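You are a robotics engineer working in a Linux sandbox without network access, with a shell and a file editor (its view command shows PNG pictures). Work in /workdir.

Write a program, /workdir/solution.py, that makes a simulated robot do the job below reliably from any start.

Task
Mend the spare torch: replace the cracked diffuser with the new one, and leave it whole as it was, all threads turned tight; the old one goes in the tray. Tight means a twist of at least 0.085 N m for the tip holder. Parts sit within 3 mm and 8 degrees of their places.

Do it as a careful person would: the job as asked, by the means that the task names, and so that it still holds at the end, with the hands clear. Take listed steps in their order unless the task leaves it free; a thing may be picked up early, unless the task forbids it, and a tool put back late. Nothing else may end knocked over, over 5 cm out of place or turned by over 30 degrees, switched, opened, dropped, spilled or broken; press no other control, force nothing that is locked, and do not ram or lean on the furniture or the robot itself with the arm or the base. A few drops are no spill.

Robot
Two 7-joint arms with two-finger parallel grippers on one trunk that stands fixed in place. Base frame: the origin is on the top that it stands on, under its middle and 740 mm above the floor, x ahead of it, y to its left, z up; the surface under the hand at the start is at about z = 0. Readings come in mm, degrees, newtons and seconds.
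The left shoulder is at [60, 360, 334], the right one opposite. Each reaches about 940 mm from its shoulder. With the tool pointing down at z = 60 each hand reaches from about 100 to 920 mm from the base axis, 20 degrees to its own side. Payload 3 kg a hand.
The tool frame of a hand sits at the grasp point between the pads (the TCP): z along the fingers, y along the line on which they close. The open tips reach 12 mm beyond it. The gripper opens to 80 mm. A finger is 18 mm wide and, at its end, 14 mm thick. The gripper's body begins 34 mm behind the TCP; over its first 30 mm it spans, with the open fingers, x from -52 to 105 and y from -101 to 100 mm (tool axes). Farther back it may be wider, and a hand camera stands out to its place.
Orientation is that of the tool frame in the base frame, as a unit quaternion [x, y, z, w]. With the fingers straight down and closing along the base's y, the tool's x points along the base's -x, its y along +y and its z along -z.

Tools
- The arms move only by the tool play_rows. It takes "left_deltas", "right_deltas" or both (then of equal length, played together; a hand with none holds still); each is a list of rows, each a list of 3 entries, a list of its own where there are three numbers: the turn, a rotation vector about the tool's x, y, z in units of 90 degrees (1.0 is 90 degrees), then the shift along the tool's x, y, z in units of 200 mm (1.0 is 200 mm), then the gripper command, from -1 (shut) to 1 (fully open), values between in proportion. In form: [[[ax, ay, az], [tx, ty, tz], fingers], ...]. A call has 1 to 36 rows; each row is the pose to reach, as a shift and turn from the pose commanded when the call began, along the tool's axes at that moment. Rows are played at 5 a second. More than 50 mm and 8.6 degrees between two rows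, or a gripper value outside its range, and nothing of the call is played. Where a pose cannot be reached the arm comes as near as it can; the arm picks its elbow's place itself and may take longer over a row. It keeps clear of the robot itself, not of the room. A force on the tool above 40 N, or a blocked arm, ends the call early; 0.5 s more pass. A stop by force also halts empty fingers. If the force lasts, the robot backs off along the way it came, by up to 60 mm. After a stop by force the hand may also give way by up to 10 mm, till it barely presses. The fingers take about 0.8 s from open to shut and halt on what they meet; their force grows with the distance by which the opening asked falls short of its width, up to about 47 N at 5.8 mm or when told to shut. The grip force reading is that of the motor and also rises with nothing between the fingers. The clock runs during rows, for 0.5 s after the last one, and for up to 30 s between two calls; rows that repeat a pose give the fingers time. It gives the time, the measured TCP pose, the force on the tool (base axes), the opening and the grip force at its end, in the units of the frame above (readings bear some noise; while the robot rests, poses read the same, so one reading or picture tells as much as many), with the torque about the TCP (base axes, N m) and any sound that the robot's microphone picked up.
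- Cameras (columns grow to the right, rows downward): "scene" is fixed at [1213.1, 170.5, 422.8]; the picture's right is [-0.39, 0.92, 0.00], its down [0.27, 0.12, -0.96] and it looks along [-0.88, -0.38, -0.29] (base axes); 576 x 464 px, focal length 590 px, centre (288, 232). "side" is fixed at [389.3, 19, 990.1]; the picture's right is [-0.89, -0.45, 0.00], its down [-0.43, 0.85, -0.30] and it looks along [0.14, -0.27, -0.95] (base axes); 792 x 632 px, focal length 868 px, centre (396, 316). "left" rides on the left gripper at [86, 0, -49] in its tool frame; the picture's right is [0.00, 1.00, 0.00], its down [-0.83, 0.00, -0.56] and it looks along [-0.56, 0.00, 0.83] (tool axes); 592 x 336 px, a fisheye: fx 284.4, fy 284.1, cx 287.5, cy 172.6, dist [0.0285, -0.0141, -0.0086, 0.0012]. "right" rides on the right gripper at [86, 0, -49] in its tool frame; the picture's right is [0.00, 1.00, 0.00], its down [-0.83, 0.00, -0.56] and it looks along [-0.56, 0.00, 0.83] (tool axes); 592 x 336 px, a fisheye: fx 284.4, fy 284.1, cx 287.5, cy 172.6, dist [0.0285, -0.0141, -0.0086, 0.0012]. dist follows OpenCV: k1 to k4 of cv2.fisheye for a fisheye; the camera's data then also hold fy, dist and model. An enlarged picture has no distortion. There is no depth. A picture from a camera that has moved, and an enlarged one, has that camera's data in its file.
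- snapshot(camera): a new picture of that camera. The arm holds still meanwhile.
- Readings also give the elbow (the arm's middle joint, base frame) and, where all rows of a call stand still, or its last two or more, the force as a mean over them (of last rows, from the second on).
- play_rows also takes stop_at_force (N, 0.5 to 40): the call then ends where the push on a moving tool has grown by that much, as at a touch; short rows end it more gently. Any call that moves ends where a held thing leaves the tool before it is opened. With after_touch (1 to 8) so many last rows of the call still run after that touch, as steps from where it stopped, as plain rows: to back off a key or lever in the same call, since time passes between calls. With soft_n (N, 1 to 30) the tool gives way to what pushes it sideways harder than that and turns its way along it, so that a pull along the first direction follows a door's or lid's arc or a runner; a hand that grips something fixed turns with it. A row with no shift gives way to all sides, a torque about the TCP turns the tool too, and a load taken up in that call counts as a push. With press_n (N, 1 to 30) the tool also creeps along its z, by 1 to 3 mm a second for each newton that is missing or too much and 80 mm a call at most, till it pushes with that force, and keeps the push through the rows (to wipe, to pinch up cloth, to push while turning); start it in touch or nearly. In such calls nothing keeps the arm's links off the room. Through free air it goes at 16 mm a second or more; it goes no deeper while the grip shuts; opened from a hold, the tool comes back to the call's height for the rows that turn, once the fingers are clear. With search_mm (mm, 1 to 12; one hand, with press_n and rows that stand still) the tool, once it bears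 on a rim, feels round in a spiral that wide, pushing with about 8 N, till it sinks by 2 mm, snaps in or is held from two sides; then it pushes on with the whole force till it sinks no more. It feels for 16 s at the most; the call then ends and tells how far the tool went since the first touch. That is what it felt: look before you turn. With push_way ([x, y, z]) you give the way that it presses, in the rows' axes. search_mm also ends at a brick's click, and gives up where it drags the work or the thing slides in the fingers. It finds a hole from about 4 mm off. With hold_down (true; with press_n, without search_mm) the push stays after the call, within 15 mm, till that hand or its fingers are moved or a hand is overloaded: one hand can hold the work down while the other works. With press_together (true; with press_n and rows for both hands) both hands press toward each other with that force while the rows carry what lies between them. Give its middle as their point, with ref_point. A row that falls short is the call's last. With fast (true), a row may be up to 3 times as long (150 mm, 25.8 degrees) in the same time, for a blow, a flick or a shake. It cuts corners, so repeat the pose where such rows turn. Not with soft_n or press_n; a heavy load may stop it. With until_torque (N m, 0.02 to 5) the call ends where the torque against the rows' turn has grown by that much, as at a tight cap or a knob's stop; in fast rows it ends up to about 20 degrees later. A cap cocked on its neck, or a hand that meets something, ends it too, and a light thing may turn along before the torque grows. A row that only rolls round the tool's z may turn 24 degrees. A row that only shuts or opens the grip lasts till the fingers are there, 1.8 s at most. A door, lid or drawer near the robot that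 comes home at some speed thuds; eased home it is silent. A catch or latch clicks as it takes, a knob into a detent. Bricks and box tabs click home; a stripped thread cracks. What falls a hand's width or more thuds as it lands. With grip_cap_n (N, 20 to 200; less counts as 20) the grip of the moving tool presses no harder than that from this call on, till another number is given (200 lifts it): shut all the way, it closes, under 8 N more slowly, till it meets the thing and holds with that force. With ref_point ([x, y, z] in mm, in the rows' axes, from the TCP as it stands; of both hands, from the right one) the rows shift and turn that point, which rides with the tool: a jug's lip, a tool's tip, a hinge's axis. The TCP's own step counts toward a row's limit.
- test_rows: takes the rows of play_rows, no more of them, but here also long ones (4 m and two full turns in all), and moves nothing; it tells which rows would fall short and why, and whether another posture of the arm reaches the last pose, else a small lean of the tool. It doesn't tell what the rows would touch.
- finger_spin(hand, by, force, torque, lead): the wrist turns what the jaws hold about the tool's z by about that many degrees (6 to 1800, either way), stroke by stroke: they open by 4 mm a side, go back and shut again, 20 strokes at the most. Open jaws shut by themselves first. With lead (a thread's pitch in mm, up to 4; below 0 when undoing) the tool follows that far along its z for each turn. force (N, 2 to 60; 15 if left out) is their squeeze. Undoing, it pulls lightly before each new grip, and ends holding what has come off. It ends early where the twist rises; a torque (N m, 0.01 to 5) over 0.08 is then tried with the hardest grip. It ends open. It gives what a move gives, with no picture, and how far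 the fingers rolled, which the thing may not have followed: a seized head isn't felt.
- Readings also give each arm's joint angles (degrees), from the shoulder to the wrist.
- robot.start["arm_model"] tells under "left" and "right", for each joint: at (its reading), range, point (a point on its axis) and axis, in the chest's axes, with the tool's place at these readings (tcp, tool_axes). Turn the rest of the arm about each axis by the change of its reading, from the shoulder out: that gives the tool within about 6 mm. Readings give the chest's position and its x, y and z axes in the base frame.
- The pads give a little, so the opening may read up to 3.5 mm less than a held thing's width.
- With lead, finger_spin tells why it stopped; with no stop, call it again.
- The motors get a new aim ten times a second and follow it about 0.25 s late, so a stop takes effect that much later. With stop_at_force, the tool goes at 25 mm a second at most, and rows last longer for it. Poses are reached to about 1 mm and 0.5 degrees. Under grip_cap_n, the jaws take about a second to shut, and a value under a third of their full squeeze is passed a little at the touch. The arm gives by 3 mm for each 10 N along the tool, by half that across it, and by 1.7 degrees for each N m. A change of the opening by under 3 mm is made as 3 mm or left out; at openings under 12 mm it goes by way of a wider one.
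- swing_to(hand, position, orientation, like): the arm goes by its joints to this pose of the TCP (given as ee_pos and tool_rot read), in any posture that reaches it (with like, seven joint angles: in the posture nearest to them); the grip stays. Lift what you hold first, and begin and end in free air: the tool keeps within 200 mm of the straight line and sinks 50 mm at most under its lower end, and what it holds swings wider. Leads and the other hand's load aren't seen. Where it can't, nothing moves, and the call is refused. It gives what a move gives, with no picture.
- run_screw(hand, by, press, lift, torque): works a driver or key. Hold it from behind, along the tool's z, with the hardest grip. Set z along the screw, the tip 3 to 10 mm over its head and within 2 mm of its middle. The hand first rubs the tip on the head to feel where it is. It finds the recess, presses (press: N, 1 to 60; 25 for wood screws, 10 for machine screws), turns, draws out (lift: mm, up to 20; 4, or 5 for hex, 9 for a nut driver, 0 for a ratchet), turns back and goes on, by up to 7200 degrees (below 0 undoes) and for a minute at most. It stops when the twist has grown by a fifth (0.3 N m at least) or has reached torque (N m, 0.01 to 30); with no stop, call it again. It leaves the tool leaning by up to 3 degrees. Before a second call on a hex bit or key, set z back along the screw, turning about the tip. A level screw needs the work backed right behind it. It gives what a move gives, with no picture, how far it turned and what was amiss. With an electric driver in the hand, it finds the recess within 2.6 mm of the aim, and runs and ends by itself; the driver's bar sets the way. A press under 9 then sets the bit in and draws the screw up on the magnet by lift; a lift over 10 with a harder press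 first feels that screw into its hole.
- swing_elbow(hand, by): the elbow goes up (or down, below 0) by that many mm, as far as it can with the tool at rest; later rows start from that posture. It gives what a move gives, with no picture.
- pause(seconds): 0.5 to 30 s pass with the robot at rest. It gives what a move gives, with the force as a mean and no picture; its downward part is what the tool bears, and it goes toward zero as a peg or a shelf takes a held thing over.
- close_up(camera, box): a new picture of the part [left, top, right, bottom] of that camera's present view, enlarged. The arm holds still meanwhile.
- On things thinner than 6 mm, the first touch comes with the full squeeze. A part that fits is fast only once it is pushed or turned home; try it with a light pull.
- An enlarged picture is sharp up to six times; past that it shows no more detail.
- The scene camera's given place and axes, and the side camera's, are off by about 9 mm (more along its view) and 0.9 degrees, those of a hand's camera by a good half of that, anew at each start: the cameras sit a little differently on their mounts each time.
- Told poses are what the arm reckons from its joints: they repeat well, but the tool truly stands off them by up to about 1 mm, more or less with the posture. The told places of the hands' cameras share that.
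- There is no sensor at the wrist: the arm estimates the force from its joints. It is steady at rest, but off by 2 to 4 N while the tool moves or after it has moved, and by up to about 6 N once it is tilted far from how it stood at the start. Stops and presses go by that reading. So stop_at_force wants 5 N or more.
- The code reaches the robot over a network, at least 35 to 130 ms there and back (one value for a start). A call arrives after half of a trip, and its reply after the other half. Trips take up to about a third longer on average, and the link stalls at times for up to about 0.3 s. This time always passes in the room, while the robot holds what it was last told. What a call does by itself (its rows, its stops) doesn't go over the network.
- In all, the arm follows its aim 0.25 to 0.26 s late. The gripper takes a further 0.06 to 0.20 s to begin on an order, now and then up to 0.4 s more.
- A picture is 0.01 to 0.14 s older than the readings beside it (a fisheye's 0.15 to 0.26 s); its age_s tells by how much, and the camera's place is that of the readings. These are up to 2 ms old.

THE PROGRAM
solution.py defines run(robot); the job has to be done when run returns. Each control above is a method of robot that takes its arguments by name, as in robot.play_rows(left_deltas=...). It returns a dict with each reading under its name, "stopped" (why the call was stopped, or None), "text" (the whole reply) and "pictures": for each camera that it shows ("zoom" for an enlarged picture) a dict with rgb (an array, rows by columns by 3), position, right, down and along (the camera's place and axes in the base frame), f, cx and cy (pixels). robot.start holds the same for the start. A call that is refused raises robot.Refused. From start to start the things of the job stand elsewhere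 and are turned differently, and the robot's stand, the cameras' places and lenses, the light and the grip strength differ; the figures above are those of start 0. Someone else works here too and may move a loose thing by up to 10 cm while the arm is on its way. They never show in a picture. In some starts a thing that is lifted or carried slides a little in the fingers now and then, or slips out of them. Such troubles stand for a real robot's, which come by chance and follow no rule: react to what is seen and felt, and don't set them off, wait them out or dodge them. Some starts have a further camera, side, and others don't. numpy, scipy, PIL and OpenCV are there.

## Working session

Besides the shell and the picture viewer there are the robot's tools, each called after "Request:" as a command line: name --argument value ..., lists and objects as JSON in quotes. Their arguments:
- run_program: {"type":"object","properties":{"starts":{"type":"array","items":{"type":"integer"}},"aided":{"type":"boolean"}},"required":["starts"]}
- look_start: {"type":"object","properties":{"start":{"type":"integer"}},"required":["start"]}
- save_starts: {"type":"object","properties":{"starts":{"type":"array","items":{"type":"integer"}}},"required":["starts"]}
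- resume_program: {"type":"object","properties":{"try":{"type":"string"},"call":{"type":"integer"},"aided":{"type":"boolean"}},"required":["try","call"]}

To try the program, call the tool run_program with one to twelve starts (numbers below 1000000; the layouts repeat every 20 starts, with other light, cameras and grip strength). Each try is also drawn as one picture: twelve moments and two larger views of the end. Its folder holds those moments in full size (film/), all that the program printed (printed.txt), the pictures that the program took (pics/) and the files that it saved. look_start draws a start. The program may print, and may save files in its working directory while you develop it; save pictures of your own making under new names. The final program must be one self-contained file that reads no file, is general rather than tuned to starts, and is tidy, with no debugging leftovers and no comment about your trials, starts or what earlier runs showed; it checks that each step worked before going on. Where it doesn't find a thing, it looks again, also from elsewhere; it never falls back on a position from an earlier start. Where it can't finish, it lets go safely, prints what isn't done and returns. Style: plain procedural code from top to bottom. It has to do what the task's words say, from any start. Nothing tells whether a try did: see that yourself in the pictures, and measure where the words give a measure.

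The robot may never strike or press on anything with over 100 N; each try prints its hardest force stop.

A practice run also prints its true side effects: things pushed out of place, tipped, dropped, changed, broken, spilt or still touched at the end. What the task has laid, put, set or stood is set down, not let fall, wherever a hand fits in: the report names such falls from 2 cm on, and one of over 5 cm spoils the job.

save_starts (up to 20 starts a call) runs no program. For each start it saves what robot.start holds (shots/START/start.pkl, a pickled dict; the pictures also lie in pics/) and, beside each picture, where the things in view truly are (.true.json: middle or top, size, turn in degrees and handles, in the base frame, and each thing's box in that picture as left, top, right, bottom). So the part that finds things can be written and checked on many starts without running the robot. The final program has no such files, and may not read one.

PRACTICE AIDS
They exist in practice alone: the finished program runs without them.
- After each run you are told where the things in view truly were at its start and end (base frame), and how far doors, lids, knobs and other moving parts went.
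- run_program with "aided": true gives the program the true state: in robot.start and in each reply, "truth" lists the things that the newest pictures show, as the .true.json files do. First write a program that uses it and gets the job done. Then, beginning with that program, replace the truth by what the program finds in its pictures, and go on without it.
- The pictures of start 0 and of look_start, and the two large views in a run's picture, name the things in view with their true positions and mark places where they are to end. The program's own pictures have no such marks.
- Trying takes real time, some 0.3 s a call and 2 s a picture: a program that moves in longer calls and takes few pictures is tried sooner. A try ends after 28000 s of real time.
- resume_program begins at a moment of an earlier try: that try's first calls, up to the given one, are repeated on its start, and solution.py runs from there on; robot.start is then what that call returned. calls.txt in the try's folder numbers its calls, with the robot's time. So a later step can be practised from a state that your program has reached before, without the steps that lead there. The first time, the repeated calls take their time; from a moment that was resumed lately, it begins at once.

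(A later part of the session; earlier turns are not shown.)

Request:
run_program --starts '[0,1,2,3]'

```text
start 0: the program ran to its end; ended at 995 s after 427 calls; force stops 0; side effects: none; picture: runs/014_start0/film.png
truly, at the start (base frame, mm): diffuser middle [311.0, -105.0, 12.0], turned 180.0 degrees; tip holder middle [425.0, -190.0, 116.0], turned -180.0 degrees; gas nozzle middle [425.0, -190.0, 96.0], turned -180.0 degrees; scrap tray top [655.0, -140.0, 4.0], turned -180.0 degrees; leaflet middle [535.0, -474.0, 133.0], turned -178.0 degrees; tray middle [655.0, -140.0, 12.0], turned -180.0 degrees
truly, at the end (base frame, mm): diffuser middle [425.0, -189.0, 84.0], turned 179.0 degrees; tip holder middle [425.0, -190.0, 116.0], turned 156.0 degrees; gas nozzle middle [425.0, -190.0, 100.0], turned 179.0 degrees; cracked diffuser middle [655.0, -140.0, 16.0], turned 180.0 degrees; scrap tray top [655.0, -140.0, 4.0], turned 180.0 degrees; leaflet middle [535.0, -474.0, 133.0], turned -178.0 degrees; tray middle [655.0, -140.0, 12.0], turned 180.0 degrees
Stopped: the gas nozzle could not be put on.
Not done: snap the gas nozzle on.

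start 1: the program ran to its end; ended at 603 s after 226 calls; force stops 0; side effects: none; picture: runs/014_start1/film.png
truly, at the start (base frame, mm): diffuser middle [292.0, -87.0, 12.0], turned -5.0 degrees; tip holder middle [425.0, -90.0, 116.0], turned -180.0 degrees; gas nozzle middle [425.0, -90.0, 96.0], turned -180.0 degrees; scrap tray top [655.0, -40.0, 4.0], turned -180.0 degrees; leaflet middle [495.0, -313.0, 133.0], turned 179.0 degrees
truly, at the end (base frame, mm): diffuser middle [425.0, -90.0, 84.0], turned -4.0 degrees; tip holder middle [425.0, -90.0, 116.0], turned 138.0 degrees; gas nozzle middle [425.0, -91.0, 96.0], turned 180.0 degrees; cracked diffuser middle [654.0, -39.0, 16.0], turned 180.0 degrees; scrap tray top [655.0, -40.0, 4.0], turned 180.0 degrees; leaflet middle [495.0, -313.0, 133.0], turned 179.0 degrees; tray middle [655.0, -40.0, 12.0], turned 180.0 degrees
The torch is mended.

start 2: the program ran to its end; ended at 594 s after 227 calls; force stops 0; side effects: none; picture: runs/014_start2/film.png
truly, at the start (base frame, mm): diffuser middle [374.0, -25.0, 12.0], turned -115.0 degrees; tip holder middle [425.0, -90.0, 116.0], turned -180.0 degrees; gas nozzle middle [425.0, -90.0, 96.0], turned -180.0 degrees; scrap tray top [655.0, -40.0, 4.0], turned -180.0 degrees; leaflet middle [421.0, -370.0, 133.0], turned -175.0 degrees; ladybird middle [799.0, 7.0, 10.0], turned -100.0 degrees; tray middle [655.0, -40.0, 12.0], turned -180.0 degrees; wax tin middle [800.0, -180.0, 10.0], turned -180.0 degrees; napkin ring middle [890.0, 12.0, 10.0], turned -180.0 degrees; mouse middle [802.0, -89.0, 11.0], turned -95.0 degrees
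truly, at the end (base frame, mm): diffuser middle [425.0, -90.0, 84.0], turned -116.0 degrees; tip holder middle [425.0, -90.0, 116.0], turned 156.0 degrees; gas nozzle middle [425.0, -91.0, 97.0], turned -179.0 degrees; cracked diffuser middle [655.0, -40.0, 16.0], turned 180.0 degrees; scrap tray top [655.0, -40.0, 4.0], turned -180.0 degrees; leaflet middle [421.0, -370.0, 133.0], turned -175.0 degrees; tray middle [655.0, -40.0, 12.0], turned -180.0 degrees
The torch is mended.

start 3: the program ran to its end; ended at 600 s after 225 calls; force stops 0; side effects: none; picture: runs/014_start3/film.png
truly, at the start (base frame, mm): diffuser middle [509.0, -228.0, 12.0], turned 17.0 degrees; tip holder middle [425.0, -40.0, 116.0], turned -180.0 degrees; gas nozzle middle [425.0, -40.0, 96.0], turned -180.0 degrees; scrap tray top [655.0, 10.0, 4.0], turned -180.0 degrees; leaflet middle [511.0, -379.0, 133.0], turned 175.0 degrees; tray middle [655.0, 10.0, 12.0], turned -180.0 degrees; ladybird middle [799.0, 57.0, 10.0], turned -100.0 degrees; mouse middle [802.0, -39.0, 11.0], turned -95.0 degrees; napkin ring middle [890.0, 62.0, 10.0], turned -180.0 degrees
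truly, at the end (base frame, mm): diffuser middle [425.0, -40.0, 84.0], turned 16.0 degrees; tip holder middle [425.0, -40.0, 116.0], turned 156.0 degrees; gas nozzle middle [425.0, -41.0, 96.0], turned 180.0 degrees; cracked diffuser middle [655.0, 12.0, 16.0], turned -180.0 degrees; scrap tray top [655.0, 10.0, 4.0], turned -180.0 degrees; tray middle [655.0, 10.0, 12.0], turned -180.0 degrees; leaflet middle [511.0, -379.0, 133.0], turned 175.0 degrees
The torch is mended.
```

```bash
cd /workdir && awk '/put_on \[.nozzle/{f=1} f' runs/014_start0/log.txt | sed 's/ q=\[[^]]*\]//' | cut -c1-260 | head -70
```

```text
> put_on ['nozzle'] t=549.1 call=198
> locate ['nozzle'] t=549.1 call=198
  #199 play_rows t=552.0 p=[424.7, -189.8, 164.9] yaw=-89.8 z=[-0.16 -0.  ] F=[0.8, 1.7, 0.6] Tz=-0.34 o=42.4 g=0.1   
  #200 play_rows t=553.6 p=[425.8, -306.3, 164.8] yaw=-89.9 z=[ 0.41 -0.24] F=[0.4, 0.6, -0.4] Tz=-0.28 o=42.4 g=0.0   
   fit052 nozzle (18, 18, 0, 0, 0, 0) -> [ 425.2  -305.81    0.  ] ax [0. 0.] spin 0.0 match 0.86 (1.1s)
< locate nozzle [ 425.2  -305.81    0.  ] [0. 0. 1.]
> pick_up ['nozzle'] t=553.6 call=202
  #203 play_rows t=558.2 p=[425.5, -306.0, 165.3] yaw=-120.3 z=[-0.06  0.1 ] F=[0.8, 1.6, 1.4] Tz=-0.16 o=42.4 g=0.0   
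  #204 play_rows t=559.6 p=[424.1, -305.6, 111.7] yaw=-120.3 z=[-0.06  0.1 ] F=[0.9, 0.9, 0.6] Tz=-0.05 o=42.4 g=0.1   
   fit053 nozzle (6, 6, 0, 0, 0, 0) -> [ 425.08 -305.6     0.  ] ax [0. 0.] spin 0.0 match 0.89 (0.8s)
  #207 play_rows t=565.1 p=[426.3, -305.3, 59.3] yaw=-119.8 z=[ 0.02 -0.26] F=[1.4, 0.9, 0.5] Tz=-0.18 o=42.4 g=0.1 {'stop_at_force': 7}  
  #208 play_rows t=566.5 p=[426.2, -305.3, 59.3] yaw=-119.8 z=[-0.14 -0.21] F=[1.0, 1.1, 0.5] Tz=-0.19 o=24.6 g=46.8 {'grip_cap_n': 200}  
  #209 play_rows t=568.3 p=[425.8, -305.5, 86.9] yaw=-119.8 z=[0.36 0.07] F=[0.5, 1.1, -1.8] Tz=-0.2 o=24.6 g=46.9   
> look_in_hand [] t=568.3 call=209
   fit054 nozzle (0, 1.5, 27, 0, 0, 0) -> [ 425.94 -305.62   28.28] ax [-0.35 -0.31] spin 0.3 match 0.87 (1.1s)
< in hand [-0.13 -0.11 58.82] lean -0.3 moved 0.6
> insert [] t=568.3 call=211
  #212 play_rows t=573.2 p=[425.3, -305.9, 222.8] yaw=-119.8 z=[-0.27  0.24] F=[0.8, 1.7, -1.3] Tz=-0.16 o=24.6 g=47.1   
  #213 play_rows t=575.0 p=[426.1, -189.9, 222.2] yaw=-89.8 z=[ 0.   -0.32] F=[1.5, 1.2, -1.9] Tz=-0.14 o=24.6 g=46.3   
> look_in_hand [] t=575.0 call=213
   fit055 nozzle (0, 1.5, 27, 0, 0, 0) -> [ 425.85 -190.61  163.12] ax [0.12 0.15] spin 30.2 match 0.90 (1.1s)
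< in hand [-0.19 -0.11 58.88] lean -0.3 moved 0.1
  #216 play_rows t=578.6 p=[425.3, -189.4, 201.0] yaw=-90.4 z=[-0.24  0.08] F=[2.1, 1.1, 0.2] Tz=0.03 o=24.6 g=46.9   
  #217 play_rows t=584.6 p=[426.0, -190.5, 155.1] yaw=-90.0 z=[0.32 0.  ] F=[0.7, 1.7, 0.8] Tz=-0.05 o=24.6 g=47.1 {'stop_at_force': 7} stopped in row 27 (left hand): the force on the tool changed by as much as was asked; the commanded pose now l 
  #218 play_rows t=591.0 p=[424.0, -190.1, 118.4] yaw=-89.9 z=[1.21 0.08] F=[2.0, 2.1, 2.2] Tz=-0.01 o=24.6 g=46.9 {'press_n': 8, 'search_mm': 4, 'push_way': [0.0, -0.005657663353025789, 0.9999839952946166]} stopped in row 3 (left hand): it sank and bears agai
> look_in_hand [] t=591.0 call=218
   fit056 nozzle (0, 1.5, 27, 0, 0, 0) -> [ 425.17 -189.91   59.11] ax [-1.05 -0.31] spin 30.1 match 0.90 (1.1s)
< in hand [ 0.24 -0.06 59.29] lean -0.3 moved 0.6
> push_home [] t=591.0 call=220
  #221 play_rows t=596.0 p=[424.4, -190.6, 117.7] yaw=-90.0 z=[0.89 0.08] F=[-0.3, 5.8, 10.1] Tz=-0.01 o=24.6 g=47.0   
> release [] t=596.0 call=221
  #222 play_rows t=596.8 p=[424.3, -190.6, 117.7] yaw=-90.0 z=[0.89 0.08] F=[0.4, 4.1, 5.5] Tz=-0.01 o=24.6 g=46.3   
  #223 play_rows t=598.4 p=[424.4, -190.5, 117.6] yaw=-90.0 z=[0.81 0.  ] F=[1.6, 2.1, 1.5] Tz=-0.01 o=40.5 g=0.2   
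  #224 play_rows t=600.6 p=[423.6, -189.7, 164.6] yaw=-90.0 z=[ 0.41 -0.24] F=[0.8, 2.1, 0.1] Tz=-0.26 o=40.5 g=0.1   
> locate ['nozzle'] t=600.6 call=224
  #225 play_rows t=601.9 p=[423.6, -189.6, 175.2] yaw=-90.0 z=[0.16 0.16] F=[1.1, 1.4, -0.9] Tz=-0.28 o=43.5 g=0.1   
  #226 play_rows t=602.9 p=[425.2, -190.6, 175.0] yaw=-90.0 z=[-0.16  0.  ] F=[0.6, 0.9, -0.5] Tz=-0.18 o=43.5 g=0.0   
   fit057 nozzle (0, 0, 7.5, 0, 0, 0) -> [ 424.51 -191.12   58.57] ax [0. 0.] spin 0.0 match 0.69 (0.4s)
   fit058 nozzle (3, 3, 13.5, 8, 8, 0) -> [ 425.13 -189.58   58.5 ] ax [-0.54 -1.19] spin 60.0 match 0.98 (3.2s)
< locate nozzle [ 425.13 -189.58   58.5 ] [-0.01 -0.02  1.  ]
  #229 play_rows t=609.0 p=[424.2, -191.2, 175.1] yaw=-90.0 z=[-0.16  0.  ] F=[1.3, 1.0, -0.1] Tz=-0.15 o=43.5 g=0.0   
  #230 play_rows t=610.0 p=[425.1, -190.3, 169.7] yaw=-90.0 z=[0.24 0.24] F=[1.8, 0.3, 0.0] Tz=0.11 o=43.5 g=0.1   
  #231 play_rows t=613.6 p=[423.9, -191.3, 118.3] yaw=-90.0 z=[-0.16  0.  ] F=[0.2, 1.0, 1.7] Tz=0.02 o=43.5 g=0.2 {'stop_at_force': 7}  
  #232 play_rows t=615.0 p=[424.2, -191.3, 118.4] yaw=-90.0 z=[-0.16  0.  ] F=[0.6, 1.4, 1.9] Tz=0.02 o=24.6 g=46.6 {'grip_cap_n': 200}  
> push_home [] t=615.0 call=232
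  #233 play_rows t=617.8 p=[424.8, -191.5, 117.6] yaw=-90.0 z=[ 0.16 -0.16] F=[1.0, 2.7, 9.1] Tz=0.02 o=24.6 g=47.5   
> release [] t=617.8 call=233
  #234 play_rows t=618.6 p=[424.8, -191.5, 117.6] yaw=-90.0 z=[ 0.16 -0.16] F=[1.6, 1.9, 6.7] Tz=0.04 o=24.6 g=46.7   
  #235 play_rows t=620.2 p=[424.8, -191.4, 117.6] yaw=-90.0 z=[ 0.08 -0.24] F=[-0.2, 1.4, 2.1] Tz=0.03 o=40.5 g=0.0   
  #236 play_rows t=622.4 p=[424.6, -191.1, 163.9] yaw=-90.0 z=[-0.08  0.24] F=[2.7, 1.5, -0.9] Tz=-0.31 o=40.5 g=0.1   
> locate ['nozzle'] t=622.4 call=236
  #237 play_rows t=623.6 p=[424.5, -191.3, 175.5] yaw=-90.0 z=[-0.08  0.24] F=[-0.2, -0.1, -1.0] Tz=-0.2 o=43.5 g=0.1   
  #238 play_rows t=624.6 p=[424.9, -190.0, 175.2] yaw=-90.0 z=[ 0.16 -0.32] F=[-0.1, 0.7, -0.9] Tz=-0.22 o=43.5 g=0.2   
   fit059 nozzle (0, 0, 7.5, 0, 0, 0) -> [ 424.61 -191.02   58.47] ax [0. 0.] spin 0.0 match 0.76 (0.5s)
< locate nozzle [ 424.61 -191.02   58.47] [0. 0. 1.]
  #241 play_rows t=627.6 p=[424.2, -191.5, 175.2] yaw=-90.0 z=[ 0.16 -0.32] F=[0.0, 0.8, -0.3] Tz=-0.2 o=43.5 g=0.2   
  #242 play_rows t=628.6 p=[424.5, -190.8, 169.9] yaw=-90.0 z=[-0.08  0.24] F=[0.8, 1.4, -0.2] Tz=-0.12 o=43.5 g=0.1   
  #243 play_rows t=632.2 p=[425.1, -190.5, 117.9] yaw=-90.0 z=[-0.08  0.24] F=[1.9, 1.3, -0.8] Tz=0.12 o=43.5 g=0.1 {'stop_at_force': 7}  
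  #244 play_rows t=633.6 p=[425.1, -190.5, 117.9] yaw=-90.0 z=[-0.08  0.24] F=[2.2, 1.1, -0.9] Tz=0.09 o=24.6 g=47.0 {'grip_cap_n': 200}  
> push_home [] t=633.6 call=244
  #245 play_rows t=636.4 p=[425.3, -190.7, 117.8] yaw=-90.0 z=[-0.24  0.08] F=[-0.5, 5.6, 9.8] Tz=0.11 o=24.6 g=47.1   
> release [] t=636.4 call=245
  #246 play_rows t=637.2 p=[425.3, -190.7, 117.8] yaw=-90.0 z=[-0.24  0.08] F=[0.3, 3.8, 5.5] Tz=0.13 o=24.6 g=46.9   
  #247 play_rows t=638.8 p=[425.2, -190.7, 117.7] yaw=-90.0 z=[-0.08  0.08] F=[1.8, 1.0, -1.1] Tz=0.12 o=40.5 g=0.0   
  #248 play_rows t=641.0 p=[424.8, -190.6, 163.9] yaw=-90.0 z=[-0.08  0.08] F=[1.0, 1.7, 1.2] Tz=-0.3 o=40.5 g=0.0   
> locate ['nozzle'] t=641.0 call=248
  #249 play_rows t=642.3 p=[424.6, -190.9, 175.1] yaw=-90.0 z=[ 0.   -0.16] F=[1.6, 0.5, 0.3] Tz=-0.13 o=43.5 g=0.1   
  #250 play_rows t=643.3 p=[425.1, -189.7, 175.3] yaw=-90.0 z=[ 0.   -0.16] F=[1.7, 0.4, 0.5] Tz=-0.13 o=43.5 g=0.1   
   fit060 nozzle (0, 0, 7.5, 0, 0, 0) -> [ 425.24 -190.55   59.  ] ax [0. 0.] spin 0.0 match 0.66 (0.4s)
   fit061 nozzle (3, 3, 13.5, 8, 8, 0) -> [ 425.03 -189.65   58.19] ax [ 0.22 -1.39] spin 0.0 match 0.98 (3.3s)
```

```bash
cd /workdir && for s in 1 2 3; do echo == $s; awk '/put_on \[.nozzle/{f=1} f' runs/014_start$s/log.txt | sed 's/ q=\[[^]]*\]//' | cut -c1-240 | tail -19; done
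```

```text
== 1
< locate nozzle [425.16 -89.34  58.18] [ 0.   -0.02  1.  ]
  #213 play_rows t=577.8 p=[425.2, -91.0, 175.5] yaw=-89.6 z=[0.16 0.32] F=[-0.5, 1.2, 3.3] Tz=-0.05 o=43.7 g=0.1   
  #214 play_rows t=578.8 p=[425.3, -90.9, 169.8] yaw=-90.2 z=[0.16 0.32] F=[-2.8, 2.8, 1.0] Tz=-0.08 o=43.7 g=0.1   
  #215 play_rows t=582.3 p=[425.6, -90.8, 117.2] yaw=-90.2 z=[ 0.08 -0.41] F=[-0.5, 1.9, 2.2] Tz=0.02 o=43.7 g=0.1 {'stop_at_force': 7}  
  #216 play_rows t=583.7 p=[425.6, -90.8, 117.1] yaw=-90.2 z=[ 0.08 -0.41] F=[0.0, 2.1, 2.3] Tz=0.0 o=24.7 g=43.9 {'grip_cap_n': 200}  
> push_home [] t=583.7 call=216
  #217 play_rows t=586.5 p=[425.7, -91.3, 113.7] yaw=-90.2 z=[ 0.08 -0.41] F=[1.0, 1.7, 5.6] Tz=-0.09 o=24.7 g=44.4   ['heard: snap']
> release [] t=586.5 call=217
  #218 play_rows t=588.0 p=[425.6, -91.2, 113.7] yaw=-90.2 z=[ 0.16 -0.49] F=[2.0, 0.2, 2.6] Tz=-0.07 o=24.7 g=44.2   
  #219 play_rows t=590.0 p=[425.5, -91.1, 114.4] yaw=-90.2 z=[ 0.16 -0.49] F=[0.0, 2.2, 0.1] Tz=-0.21 o=40.6 g=0.0   
  #220 play_rows t=592.1 p=[425.4, -90.9, 163.9] yaw=-90.1 z=[-0.16 -0.16] F=[-1.4, 1.8, 2.0] Tz=-0.03 o=40.6 g=0.1   
> locate ['nozzle'] t=592.1 call=220
  #221 play_rows t=593.4 p=[425.1, -90.7, 174.8] yaw=-90.2 z=[0.24 0.24] F=[-0.2, 1.8, 1.6] Tz=-0.13 o=43.7 g=0.0   
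  #222 play_rows t=594.3 p=[425.7, -90.1, 174.5] yaw=-90.1 z=[-0.24 -0.08] F=[-1.0, 2.1, 2.4] Tz=-0.12 o=43.7 g=0.0   
   fit053 nozzle (0, 0, 7.5, 0, 0, 0) -> [425.43 -90.35  55.34] ax [0. 0.] spin 0.0 match 0.55 (0.4s)
   fit054 nozzle (3, 3, 13.5, 8, 8, 0) -> [425.13 -89.26  54.41] ax [ 0.28 -1.6 ] spin 60.0 match 0.96 (3.1s)
< locate nozzle [425.13 -89.26  54.41] [ 0.   -0.03  1.  ]
  #225 play_rows t=600.2 p=[425.6, -90.0, 174.9] yaw=-90.1 z=[-0.24 -0.08] F=[-0.5, 1.7, 3.8] Tz=-0.15 o=59.5 g=0.1   
  #226 play_rows t=602.8 p=[425.8, -90.1, 300.3] yaw=-90.1 z=[-0.24 -0.08] F=[-1.0, 3.0, 1.2] Tz=-0.03 o=59.5 g=0.1   
== 2
< locate nozzle [424.53 -91.27  58.85] [0. 0. 1.]
  #214 play_rows t=569.1 p=[424.1, -91.2, 175.7] yaw=-89.8 z=[-0.    0.16] F=[1.5, 0.0, 0.4] Tz=-0.24 o=43.5 g=0.0   
  #215 play_rows t=570.1 p=[424.1, -91.2, 171.2] yaw=-89.8 z=[-0.    0.16] F=[1.9, 0.5, 2.1] Tz=-0.07 o=43.5 g=0.0   
  #216 play_rows t=573.7 p=[424.5, -91.4, 117.3] yaw=-89.8 z=[-0.08 -0.41] F=[2.1, 0.8, 1.6] Tz=-0.24 o=43.5 g=0.0 {'stop_at_force': 7}  
  #217 play_rows t=575.1 p=[424.4, -91.4, 117.4] yaw=-89.8 z=[-0.08 -0.41] F=[1.6, 1.0, 1.8] Tz=-0.23 o=24.6 g=44.8 {'grip_cap_n': 200}  
> push_home [] t=575.1 call=217
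  #218 play_rows t=577.9 p=[424.8, -91.8, 113.9] yaw=-89.8 z=[ 0.08 -0.57] F=[3.4, -1.2, 3.7] Tz=-0.24 o=24.6 g=45.1   ['heard: snap']
> release [] t=577.9 call=218
  #219 play_rows t=578.8 p=[424.8, -91.8, 113.9] yaw=-89.8 z=[ 0.   -0.49] F=[2.6, 0.0, 2.0] Tz=-0.23 o=24.6 g=45.0   
  #220 play_rows t=580.0 p=[424.7, -91.8, 113.8] yaw=-89.8 z=[ 0.   -0.49] F=[2.0, 0.4, 1.4] Tz=-0.24 o=40.6 g=0.1   
  #221 play_rows t=582.2 p=[424.7, -91.7, 165.1] yaw=-89.8 z=[-0.24 -0.08] F=[1.2, 1.0, 0.6] Tz=-0.09 o=40.6 g=0.1   
> locate ['nozzle'] t=582.2 call=221
  #222 play_rows t=583.5 p=[424.7, -91.5, 174.7] yaw=-89.8 z=[0.16 0.16] F=[1.2, 1.2, 0.0] Tz=-0.27 o=43.5 g=0.2   
  #223 play_rows t=584.5 p=[424.8, -90.1, 174.6] yaw=-89.8 z=[0.16 0.16] F=[1.3, 0.8, 0.3] Tz=-0.28 o=43.5 g=0.1   
   fit049 nozzle (0, 0, 7.5, 0, 0, 0) -> [424.46 -91.41  55.96] ax [0. 0.] spin 0.0 match 0.73 (0.5s)
   fit050 nozzle (3, 3, 13.5, 8, 8, 0) -> [424.45 -89.68  54.97] ax [ 0.04 -2.33] spin 60.0 match 0.95 (3.3s)
< locate nozzle [424.45 -89.68  54.97] [ 0.   -0.04  1.  ]
  #226 play_rows t=590.8 p=[424.5, -90.3, 175.0] yaw=-90.2 z=[-0.16  0.  ] F=[1.5, 1.5, 0.7] Tz=-0.12 o=59.5 g=0.0   
  #227 play_rows t=593.5 p=[424.3, -89.8, 300.2] yaw=-90.2 z=[-0.16  0.  ] F=[1.3, 0.4, -0.9] Tz=-0.54 o=59.5 g=0.1   
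== 3
< locate nozzle [424.89 -40.62  58.15] [0. 0. 1.]
  #212 play_rows t=574.6 p=[425.1, -40.9, 175.2] yaw=-90.2 z=[0. 0.] F=[-1.2, 1.7, -0.3] Tz=-0.03 o=43.6 g=0.0   
  #213 play_rows t=575.5 p=[424.8, -40.2, 170.1] yaw=-89.7 z=[0. 0.] F=[-0.3, 2.0, 0.7] Tz=0.34 o=43.6 g=0.0   
  #214 play_rows t=579.2 p=[424.8, -40.9, 117.5] yaw=-89.7 z=[0. 0.] F=[-1.9, 1.1, 1.3] Tz=0.34 o=43.6 g=0.0 {'stop_at_force': 7}  
  #215 play_rows t=580.6 p=[424.9, -40.9, 117.6] yaw=-89.7 z=[0. 0.] F=[-1.9, 1.1, 1.4] Tz=0.31 o=24.8 g=47.3 {'grip_cap_n': 200}  
> push_home [] t=580.6 call=215
  #216 play_rows t=583.3 p=[425.1, -41.3, 113.9] yaw=-89.7 z=[ 0.24 -0.24] F=[-1.3, 1.5, 3.9] Tz=0.23 o=24.8 g=47.7   ['heard: snap']
> release [] t=583.3 call=216
  #217 play_rows t=584.9 p=[425.2, -41.3, 113.9] yaw=-89.7 z=[ 0.08 -0.08] F=[-2.0, 2.5, 1.6] Tz=0.24 o=24.8 g=47.5   
  #218 play_rows t=586.8 p=[424.6, -40.2, 114.6] yaw=-89.7 z=[-0.24  0.24] F=[-2.0, 0.6, 0.0] Tz=0.16 o=40.6 g=0.1   
  #219 play_rows t=589.0 p=[423.9, -40.7, 163.7] yaw=-89.7 z=[ 0.08 -0.08] F=[-0.6, 1.6, -0.3] Tz=0.03 o=40.6 g=0.0   
> locate ['nozzle'] t=589.0 call=219
  #220 play_rows t=590.2 p=[424.3, -40.6, 175.1] yaw=-89.7 z=[ 0.08 -0.08] F=[-1.0, 0.9, -0.9] Tz=-0.08 o=43.6 g=0.1   
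  #221 play_rows t=591.2 p=[425.1, -40.1, 175.0] yaw=-90.2 z=[ 0.08 -0.08] F=[-0.8, 1.8, -1.3] Tz=-0.01 o=43.6 g=0.1   
   fit053 nozzle (0, 0, 7.5, 0, 0, 0) -> [425.16 -40.93  55.14] ax [0. 0.] spin 0.0 match 0.71 (0.4s)
   fit054 nozzle (3, 3, 13.5, 8, 8, 0) -> [424.97 -39.2   54.35] ax [ 0.24 -1.96] spin 0.0 match 0.94 (3.6s)
< locate nozzle [424.97 -39.2   54.35] [ 0.   -0.03  1.  ]
  #224 play_rows t=597.6 p=[425.0, -40.1, 175.0] yaw=-90.2 z=[ 0.08 -0.08] F=[-0.8, 1.6, -1.3] Tz=-0.01 o=59.7 g=0.1   
  #225 play_rows t=600.2 p=[425.4, -40.1, 300.0] yaw=-90.2 z=[-0.08  0.24] F=[-0.1, 3.0, -2.3] Tz=0.02 o=59.7 g=0.0   
```

```bash
cd /workdir && cat src/a_head.py && cat src/d_arm.py
```

```text
"""Replaces the cracked diffuser of the spare torch, with the left arm and its hand camera.

Lengths are in mm, angles in degrees. A part's pose is (foot, frame): the middle of its bottom
face, and its axes with z from foot to top. The hand's attitude is (yaw, tilt): it points down at
tilt 0, and a positive tilt raises the camera's side.
"""
import itertools

import cv2
import numpy as np
from scipy.optimize import least_squares
from scipy.spatial.transform import Rotation

# seat: the foot's height on the torch; rest: the same before it is screwed or pushed home;
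# over: the top of what it goes over; grips: where it is held, above its foot, standing and lying.
PARTS = {
    'nozzle': {'name': 'gas nozzle', 'length': 84, 'radius': 12.5, 'colour': 'copper',
               'seat': 54, 'rest': 59, 'over': 136, 'grips': (59, 50), 'squeeze': 200},
    'holder': {'name': 'tip holder', 'length': 40, 'radius': 8, 'colour': 'copper',
               'seat': 96, 'rest': 101, 'over': 104, 'grips': (14, 9), 'squeeze': 200},
    'old': {'name': 'cracked diffuser', 'length': 24, 'radius': 9, 'colour': 'brown',
            'seat': 72, 'rest': 72, 'over': 104, 'grips': (21, 12), 'squeeze': 30},
    'new': {'name': 'new diffuser', 'length': 24, 'radius': 9, 'colour': 'white',
            'seat': 72, 'rest': 72, 'over': 104, 'grips': (21, 13), 'squeeze': 30},
}
PARTS['mouth'] = PARTS['nozzle']
THREAD_LEAD = 1.25
PLATE_SIZE, PLATE_TOP = np.array([160, 75]), 10
CLAMP_SIZE, CLAMP_TOP = np.array([140, 46]), 40
TRAY_SIZE, TRAY_FLOOR, TRAY_TOP = np.array([110, 85]), 4, 24

# The hand camera's nominal place and axes (right, down, along), and the hand's boxes, in tool axes.
CAMERA_PLACE = np.array([86., 0, -49])
CAMERA_AXES = np.array([[0, 1, 0], [-0.8276, 0, -0.5613], [-0.5613, 0, 0.8276]]).T
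HAND_BOXES = [((-26, 26), (-101, 101), (-65, -34)), ((-33, 33), (-103, 103), (-105, -65)),
              ((-52, -26), (-17, 17), (-64, -34)), ((62, 105), (-22, 22), (-80, -34)),
              ((26, 62), (-10, 10), (-80, -60)), ((-45, 45), (-45, 45), (-260, -105))]

CELL = 2.0
GRID = np.stack(np.meshgrid(np.arange(100, 1000, CELL), np.arange(-550, 450, CELL), indexing='ij'), -1)
UP = np.array([0., 0., 1.])
GOOD_MATCH = 0.55

arm = {}    # the left hand: its last readings, the opening asked, what it holds and how
world = {}  # the camera's correction, the table's map and the last known pose of each thing


class Setback(Exception):
    """A step did not go as planned; the job goes on from what is seen next."""


class Unfinished(Exception):
    """The job cannot be carried on."""




def attitude(yaw, tilt=0):
    return turn(yaw * UP) @ np.diag([-1., 1, -1]) @ turn([0, tilt, 0])


def note(reply):
    """Takes the readings from a reply, and notices when the held part has gone."""
    frame = Rotation.from_quat(reply['left_tool_rot']).as_matrix()
    joints = reply['left_joint angles']
    rough = joints[6] - joints[0] - joints[2]
    yaw = np.degrees(np.arctan2(-frame[0, 1], frame[1, 1]))
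    arm.update(place=np.array(reply['left_ee_pos'], float), frame=frame, gap=reply['left_opening'],
               yaw=rough + (yaw - rough + 180) % 360 - 180,
               tilt=np.degrees(np.arctan2(frame[2, 0], -frame[2, 2])))
    if arm['holds'] and arm['gap'] < 3:
        part, arm['holds'] = arm['holds'], None
        world['poses'][part] = (arm['place'] * [1, 1, 0], np.eye(3))
        raise Setback(f"the {PARTS[part]['name']} slipped out of the fingers")
    return reply


def row(rotation=(0, 0, 0), shift=(0, 0, 0)):
    return [[float(a) / 90 for a in rotation], [float(a) / 200 for a in shift], arm['opening'] / 40 - 1]


def play(robot, rows, **options):
    return note(robot.play_rows(left_deltas=rows, **options))


def set_fingers(robot, opening, **options):
    arm['opening'] = float(opening)
    play(robot, [row()] * 2, **options)


def path_rows(place, yaw, tilt, shares):
    """Rows that go these shares of the way from the hand's pose to the given one."""
    rows = []
    for share in shares:
        frame = attitude(arm['yaw'] + share * (yaw - arm['yaw']), arm['tilt'] + share * (tilt - arm['tilt']))
        rotation = Rotation.from_matrix(arm['frame'].T @ frame).as_rotvec(degrees=True)
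        rows.append(row(rotation, share * (place - arm['place']) @ arm['frame']))
    return rows


def move(robot, place, yaw=None, tilt=None, step=30, **options):
    """Goes straight to the pose. With stop_at_force it tells whether a touch ended the move."""
    yaw = arm['yaw'] if yaw is None else yaw
    tilt = arm['tilt asked'] = arm['tilt asked'] if tilt is None else tilt
    while True:
        count = int(max(np.linalg.norm(place - arm['place']) / step,
                        (abs(yaw - arm['yaw']) + abs(tilt - arm['tilt'])) / 6.5)) + 1
        shares = np.arange(1, min(count, 26) + 1) / count
        goal = arm['place'] + shares[-1] * (place - arm['place'])
        reply = play(robot, path_rows(place, yaw, tilt, [*shares, shares[-1]]), **options)
        if reply['stopped'] and 'stop_at_force' in options:
            return True
        if reply['stopped'] or np.linalg.norm(goal - arm['place']) > 10:
            raise Setback('the hand did not get where it was sent')
        if count <= 26:
            return False


def lower(robot, place, beyond, step):
    """Feels its way down to so far beyond the place, and tells how far above the place it ended."""
    move(robot, place - beyond * UP, step=step, stop_at_force=7)
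    if arm['place'][2] > place[2] + 4:
        move(robot, arm['place'] + 6 * UP)
        move(robot, place - beyond * UP, step=2, stop_at_force=8)
    return arm['place'][2] - place[2]


def reachable(robot, place, yaw, tilt):
    """Whether a leaning hand gets to the pose; one that points straight down does."""
    if abs(tilt) < 12:
        return True
    rows = path_rows(place, yaw, tilt, np.linspace(0.1, 1, 10))
    return 'fall short' not in robot.test_rows(left_deltas=rows)['text']


def box_points(box, gap):
    """Points on the faces of a box."""
    ranges = [np.linspace(low, high, int((high - low) / gap) + 2) for low, high in box]
    points = np.array(list(itertools.product(*ranges)))
    return points[((points == points.min(0)) | (points == points.max(0))).any(1)]


def hand_points(opening):
    half = opening / 2
    finger = np.vstack([box_points(((-9, 9), (half, half + 14), (-10, 12)), 6),
                        box_points(((-10, 10), (half + 10, half + 30), (-34, -16)), 8)])
    return np.vstack([finger, finger * [1, -1, 1]] + [box_points(box, 10) for box in HAND_BOXES])


def obstacles(without=None, torch=True):
    """Height maps of all that is in the way, widened by 0, 4, ... 20 mm."""
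    heights = world['heights'].copy()
    if world['tray'] is not None:
        heights[within(world['tray'], GRID)] = TRAY_TOP
        heights[within(world['tray'], GRID, -5)] = TRAY_FLOOR
    posts = [(world['torch'], 14, PARTS['holder']['over'])] if torch else []
    for part, pose in world['poses'].items():
        if pose is not None and part not in (without, arm['holds']) and (torch or not on_torch(pose)):
            radius, axis = PARTS[part]['radius'], pose[1][:, 2]
            for point in pose[0] + np.linspace(0, PARTS[part]['length'], 6)[:, None] * axis:
                posts.append((point[:2], radius + 1, point[2] + radius * np.hypot(*axis[:2])))
    for spot, radius, top in posts:
        near = np.linalg.norm(GRID - spot, axis=-1) <= radius
        heights[near] = np.maximum(heights[near], top)
    return np.array([cv2.dilate(heights + (heights > 0) * np.float32(margin / 2), disc(margin))
                     for margin in range(0, 21, 4)])


def clearance(maps, points):
    """How far (up to 20 mm) the points keep from the obstacles; below 0, how deep they cut in."""
    i, j = np.clip(((points[:, :2] - GRID[0, 0]) / CELL).round().astype(int), 0, np.array(GRID.shape[:2]) - 1).T
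    depths = (maps[:, i, j] - points[:, 2]).max(1)
    return -depths[0] if depths[0] > 0 else 4.0 * ((depths <= 0).sum() - 1)


def yaw_choices(place, first=0, every=15):
    """The yaws first + n * every that the wrist can take above this place, the easiest first."""
    middle = -np.degrees(np.arctan2(360 - place[1], place[0] - 60))
    yaws = first % every + np.arange(-360, 360, every)
    return sorted(yaws[abs(yaws - middle) <= 145], key=lambda yaw: abs(yaw + 90))


def travel(robot, place, yaw, tilt=0):
    """Goes up, across and down to the pose, as high as the things on the way ask for."""
    maps, points = obstacles(), hand_points(arm['gap'])
    if arm['holds']:
        foot, frame = arm['grip']
        size = (-PARTS[arm['holds']]['radius'], PARTS[arm['holds']]['radius'])
        points = np.vstack([points, foot + box_points((size, size, (-22, 20)), 8) @ frame.T])
    start = arm['place']
    for height in np.arange(max(start[2], place[2]), 520, 10):
        sweep = [points @ attitude(arm['yaw'] + share * (yaw - arm['yaw']),
                                   arm['tilt'] + share * (tilt - arm['tilt'])).T
                 + [*(start + share * (place - start))[:2], height] for share in np.linspace(0, 1, 25)]
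        if clearance(maps, np.vstack(sweep)) >= 8:
            break
    if height > start[2] + 3:
        move(robot, np.array([*start[:2], height]), step=20)
    move(robot, np.array([*place[:2], height]), yaw, tilt)
    if height > place[2] + 1:
        move(robot, place, yaw, tilt, step=20)


def as_view(picture):
    """A picture with its camera's place and axes, corrected for how the camera really sits."""
    axes = np.array([picture['right'], picture['down'], picture['along']], float).T
    tool, mount = axes @ CAMERA_AXES.T, world['mount']
    return {'rgb': picture['rgb'], 'tool': tool, 'axes': turn(tool @ mount[3:]) @ axes,
            'eye': arm['place'] + tool @ (CAMERA_PLACE + mount[:3]),
            'focal': np.array([picture['f'], picture.get('fy', picture['f'])]),
            'centre': np.array([picture['cx'], picture['cy']]),
            'dist': picture['dist'] if picture.get('model') == 'fisheye' else None}


def snapshot(robot):
    note(robot.pause(seconds=0.5))
    return as_view(robot.snapshot(camera='left')['pictures']['left'])


def close_up(robot, point, reach):
    """An enlarged picture of what lies within reach of the point."""
    note(robot.pause(seconds=0.5))
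    right, down, along = (arm['frame'] @ CAMERA_AXES).T
    wide = as_view({**robot.start['pictures']['left'], 'right': right, 'down': down, 'along': along})
    half = wide['focal'][0] * reach / np.linalg.norm(point - wide['eye'])
    size = np.array(wide['rgb'].shape[1::-1])
    middle = np.clip(project(wide, point), 10, size - 10)
    box = [*np.maximum(middle - half, 0), *np.minimum(middle + half, size)]
    view = as_view(robot.close_up(camera='left', box=[float(edge) for edge in box])['pictures']['zoom'])
    view['pixels_per_mm'] = view['focal'][0] / ((point - view['eye']) @ view['axes'][:, 2])
    return view
```

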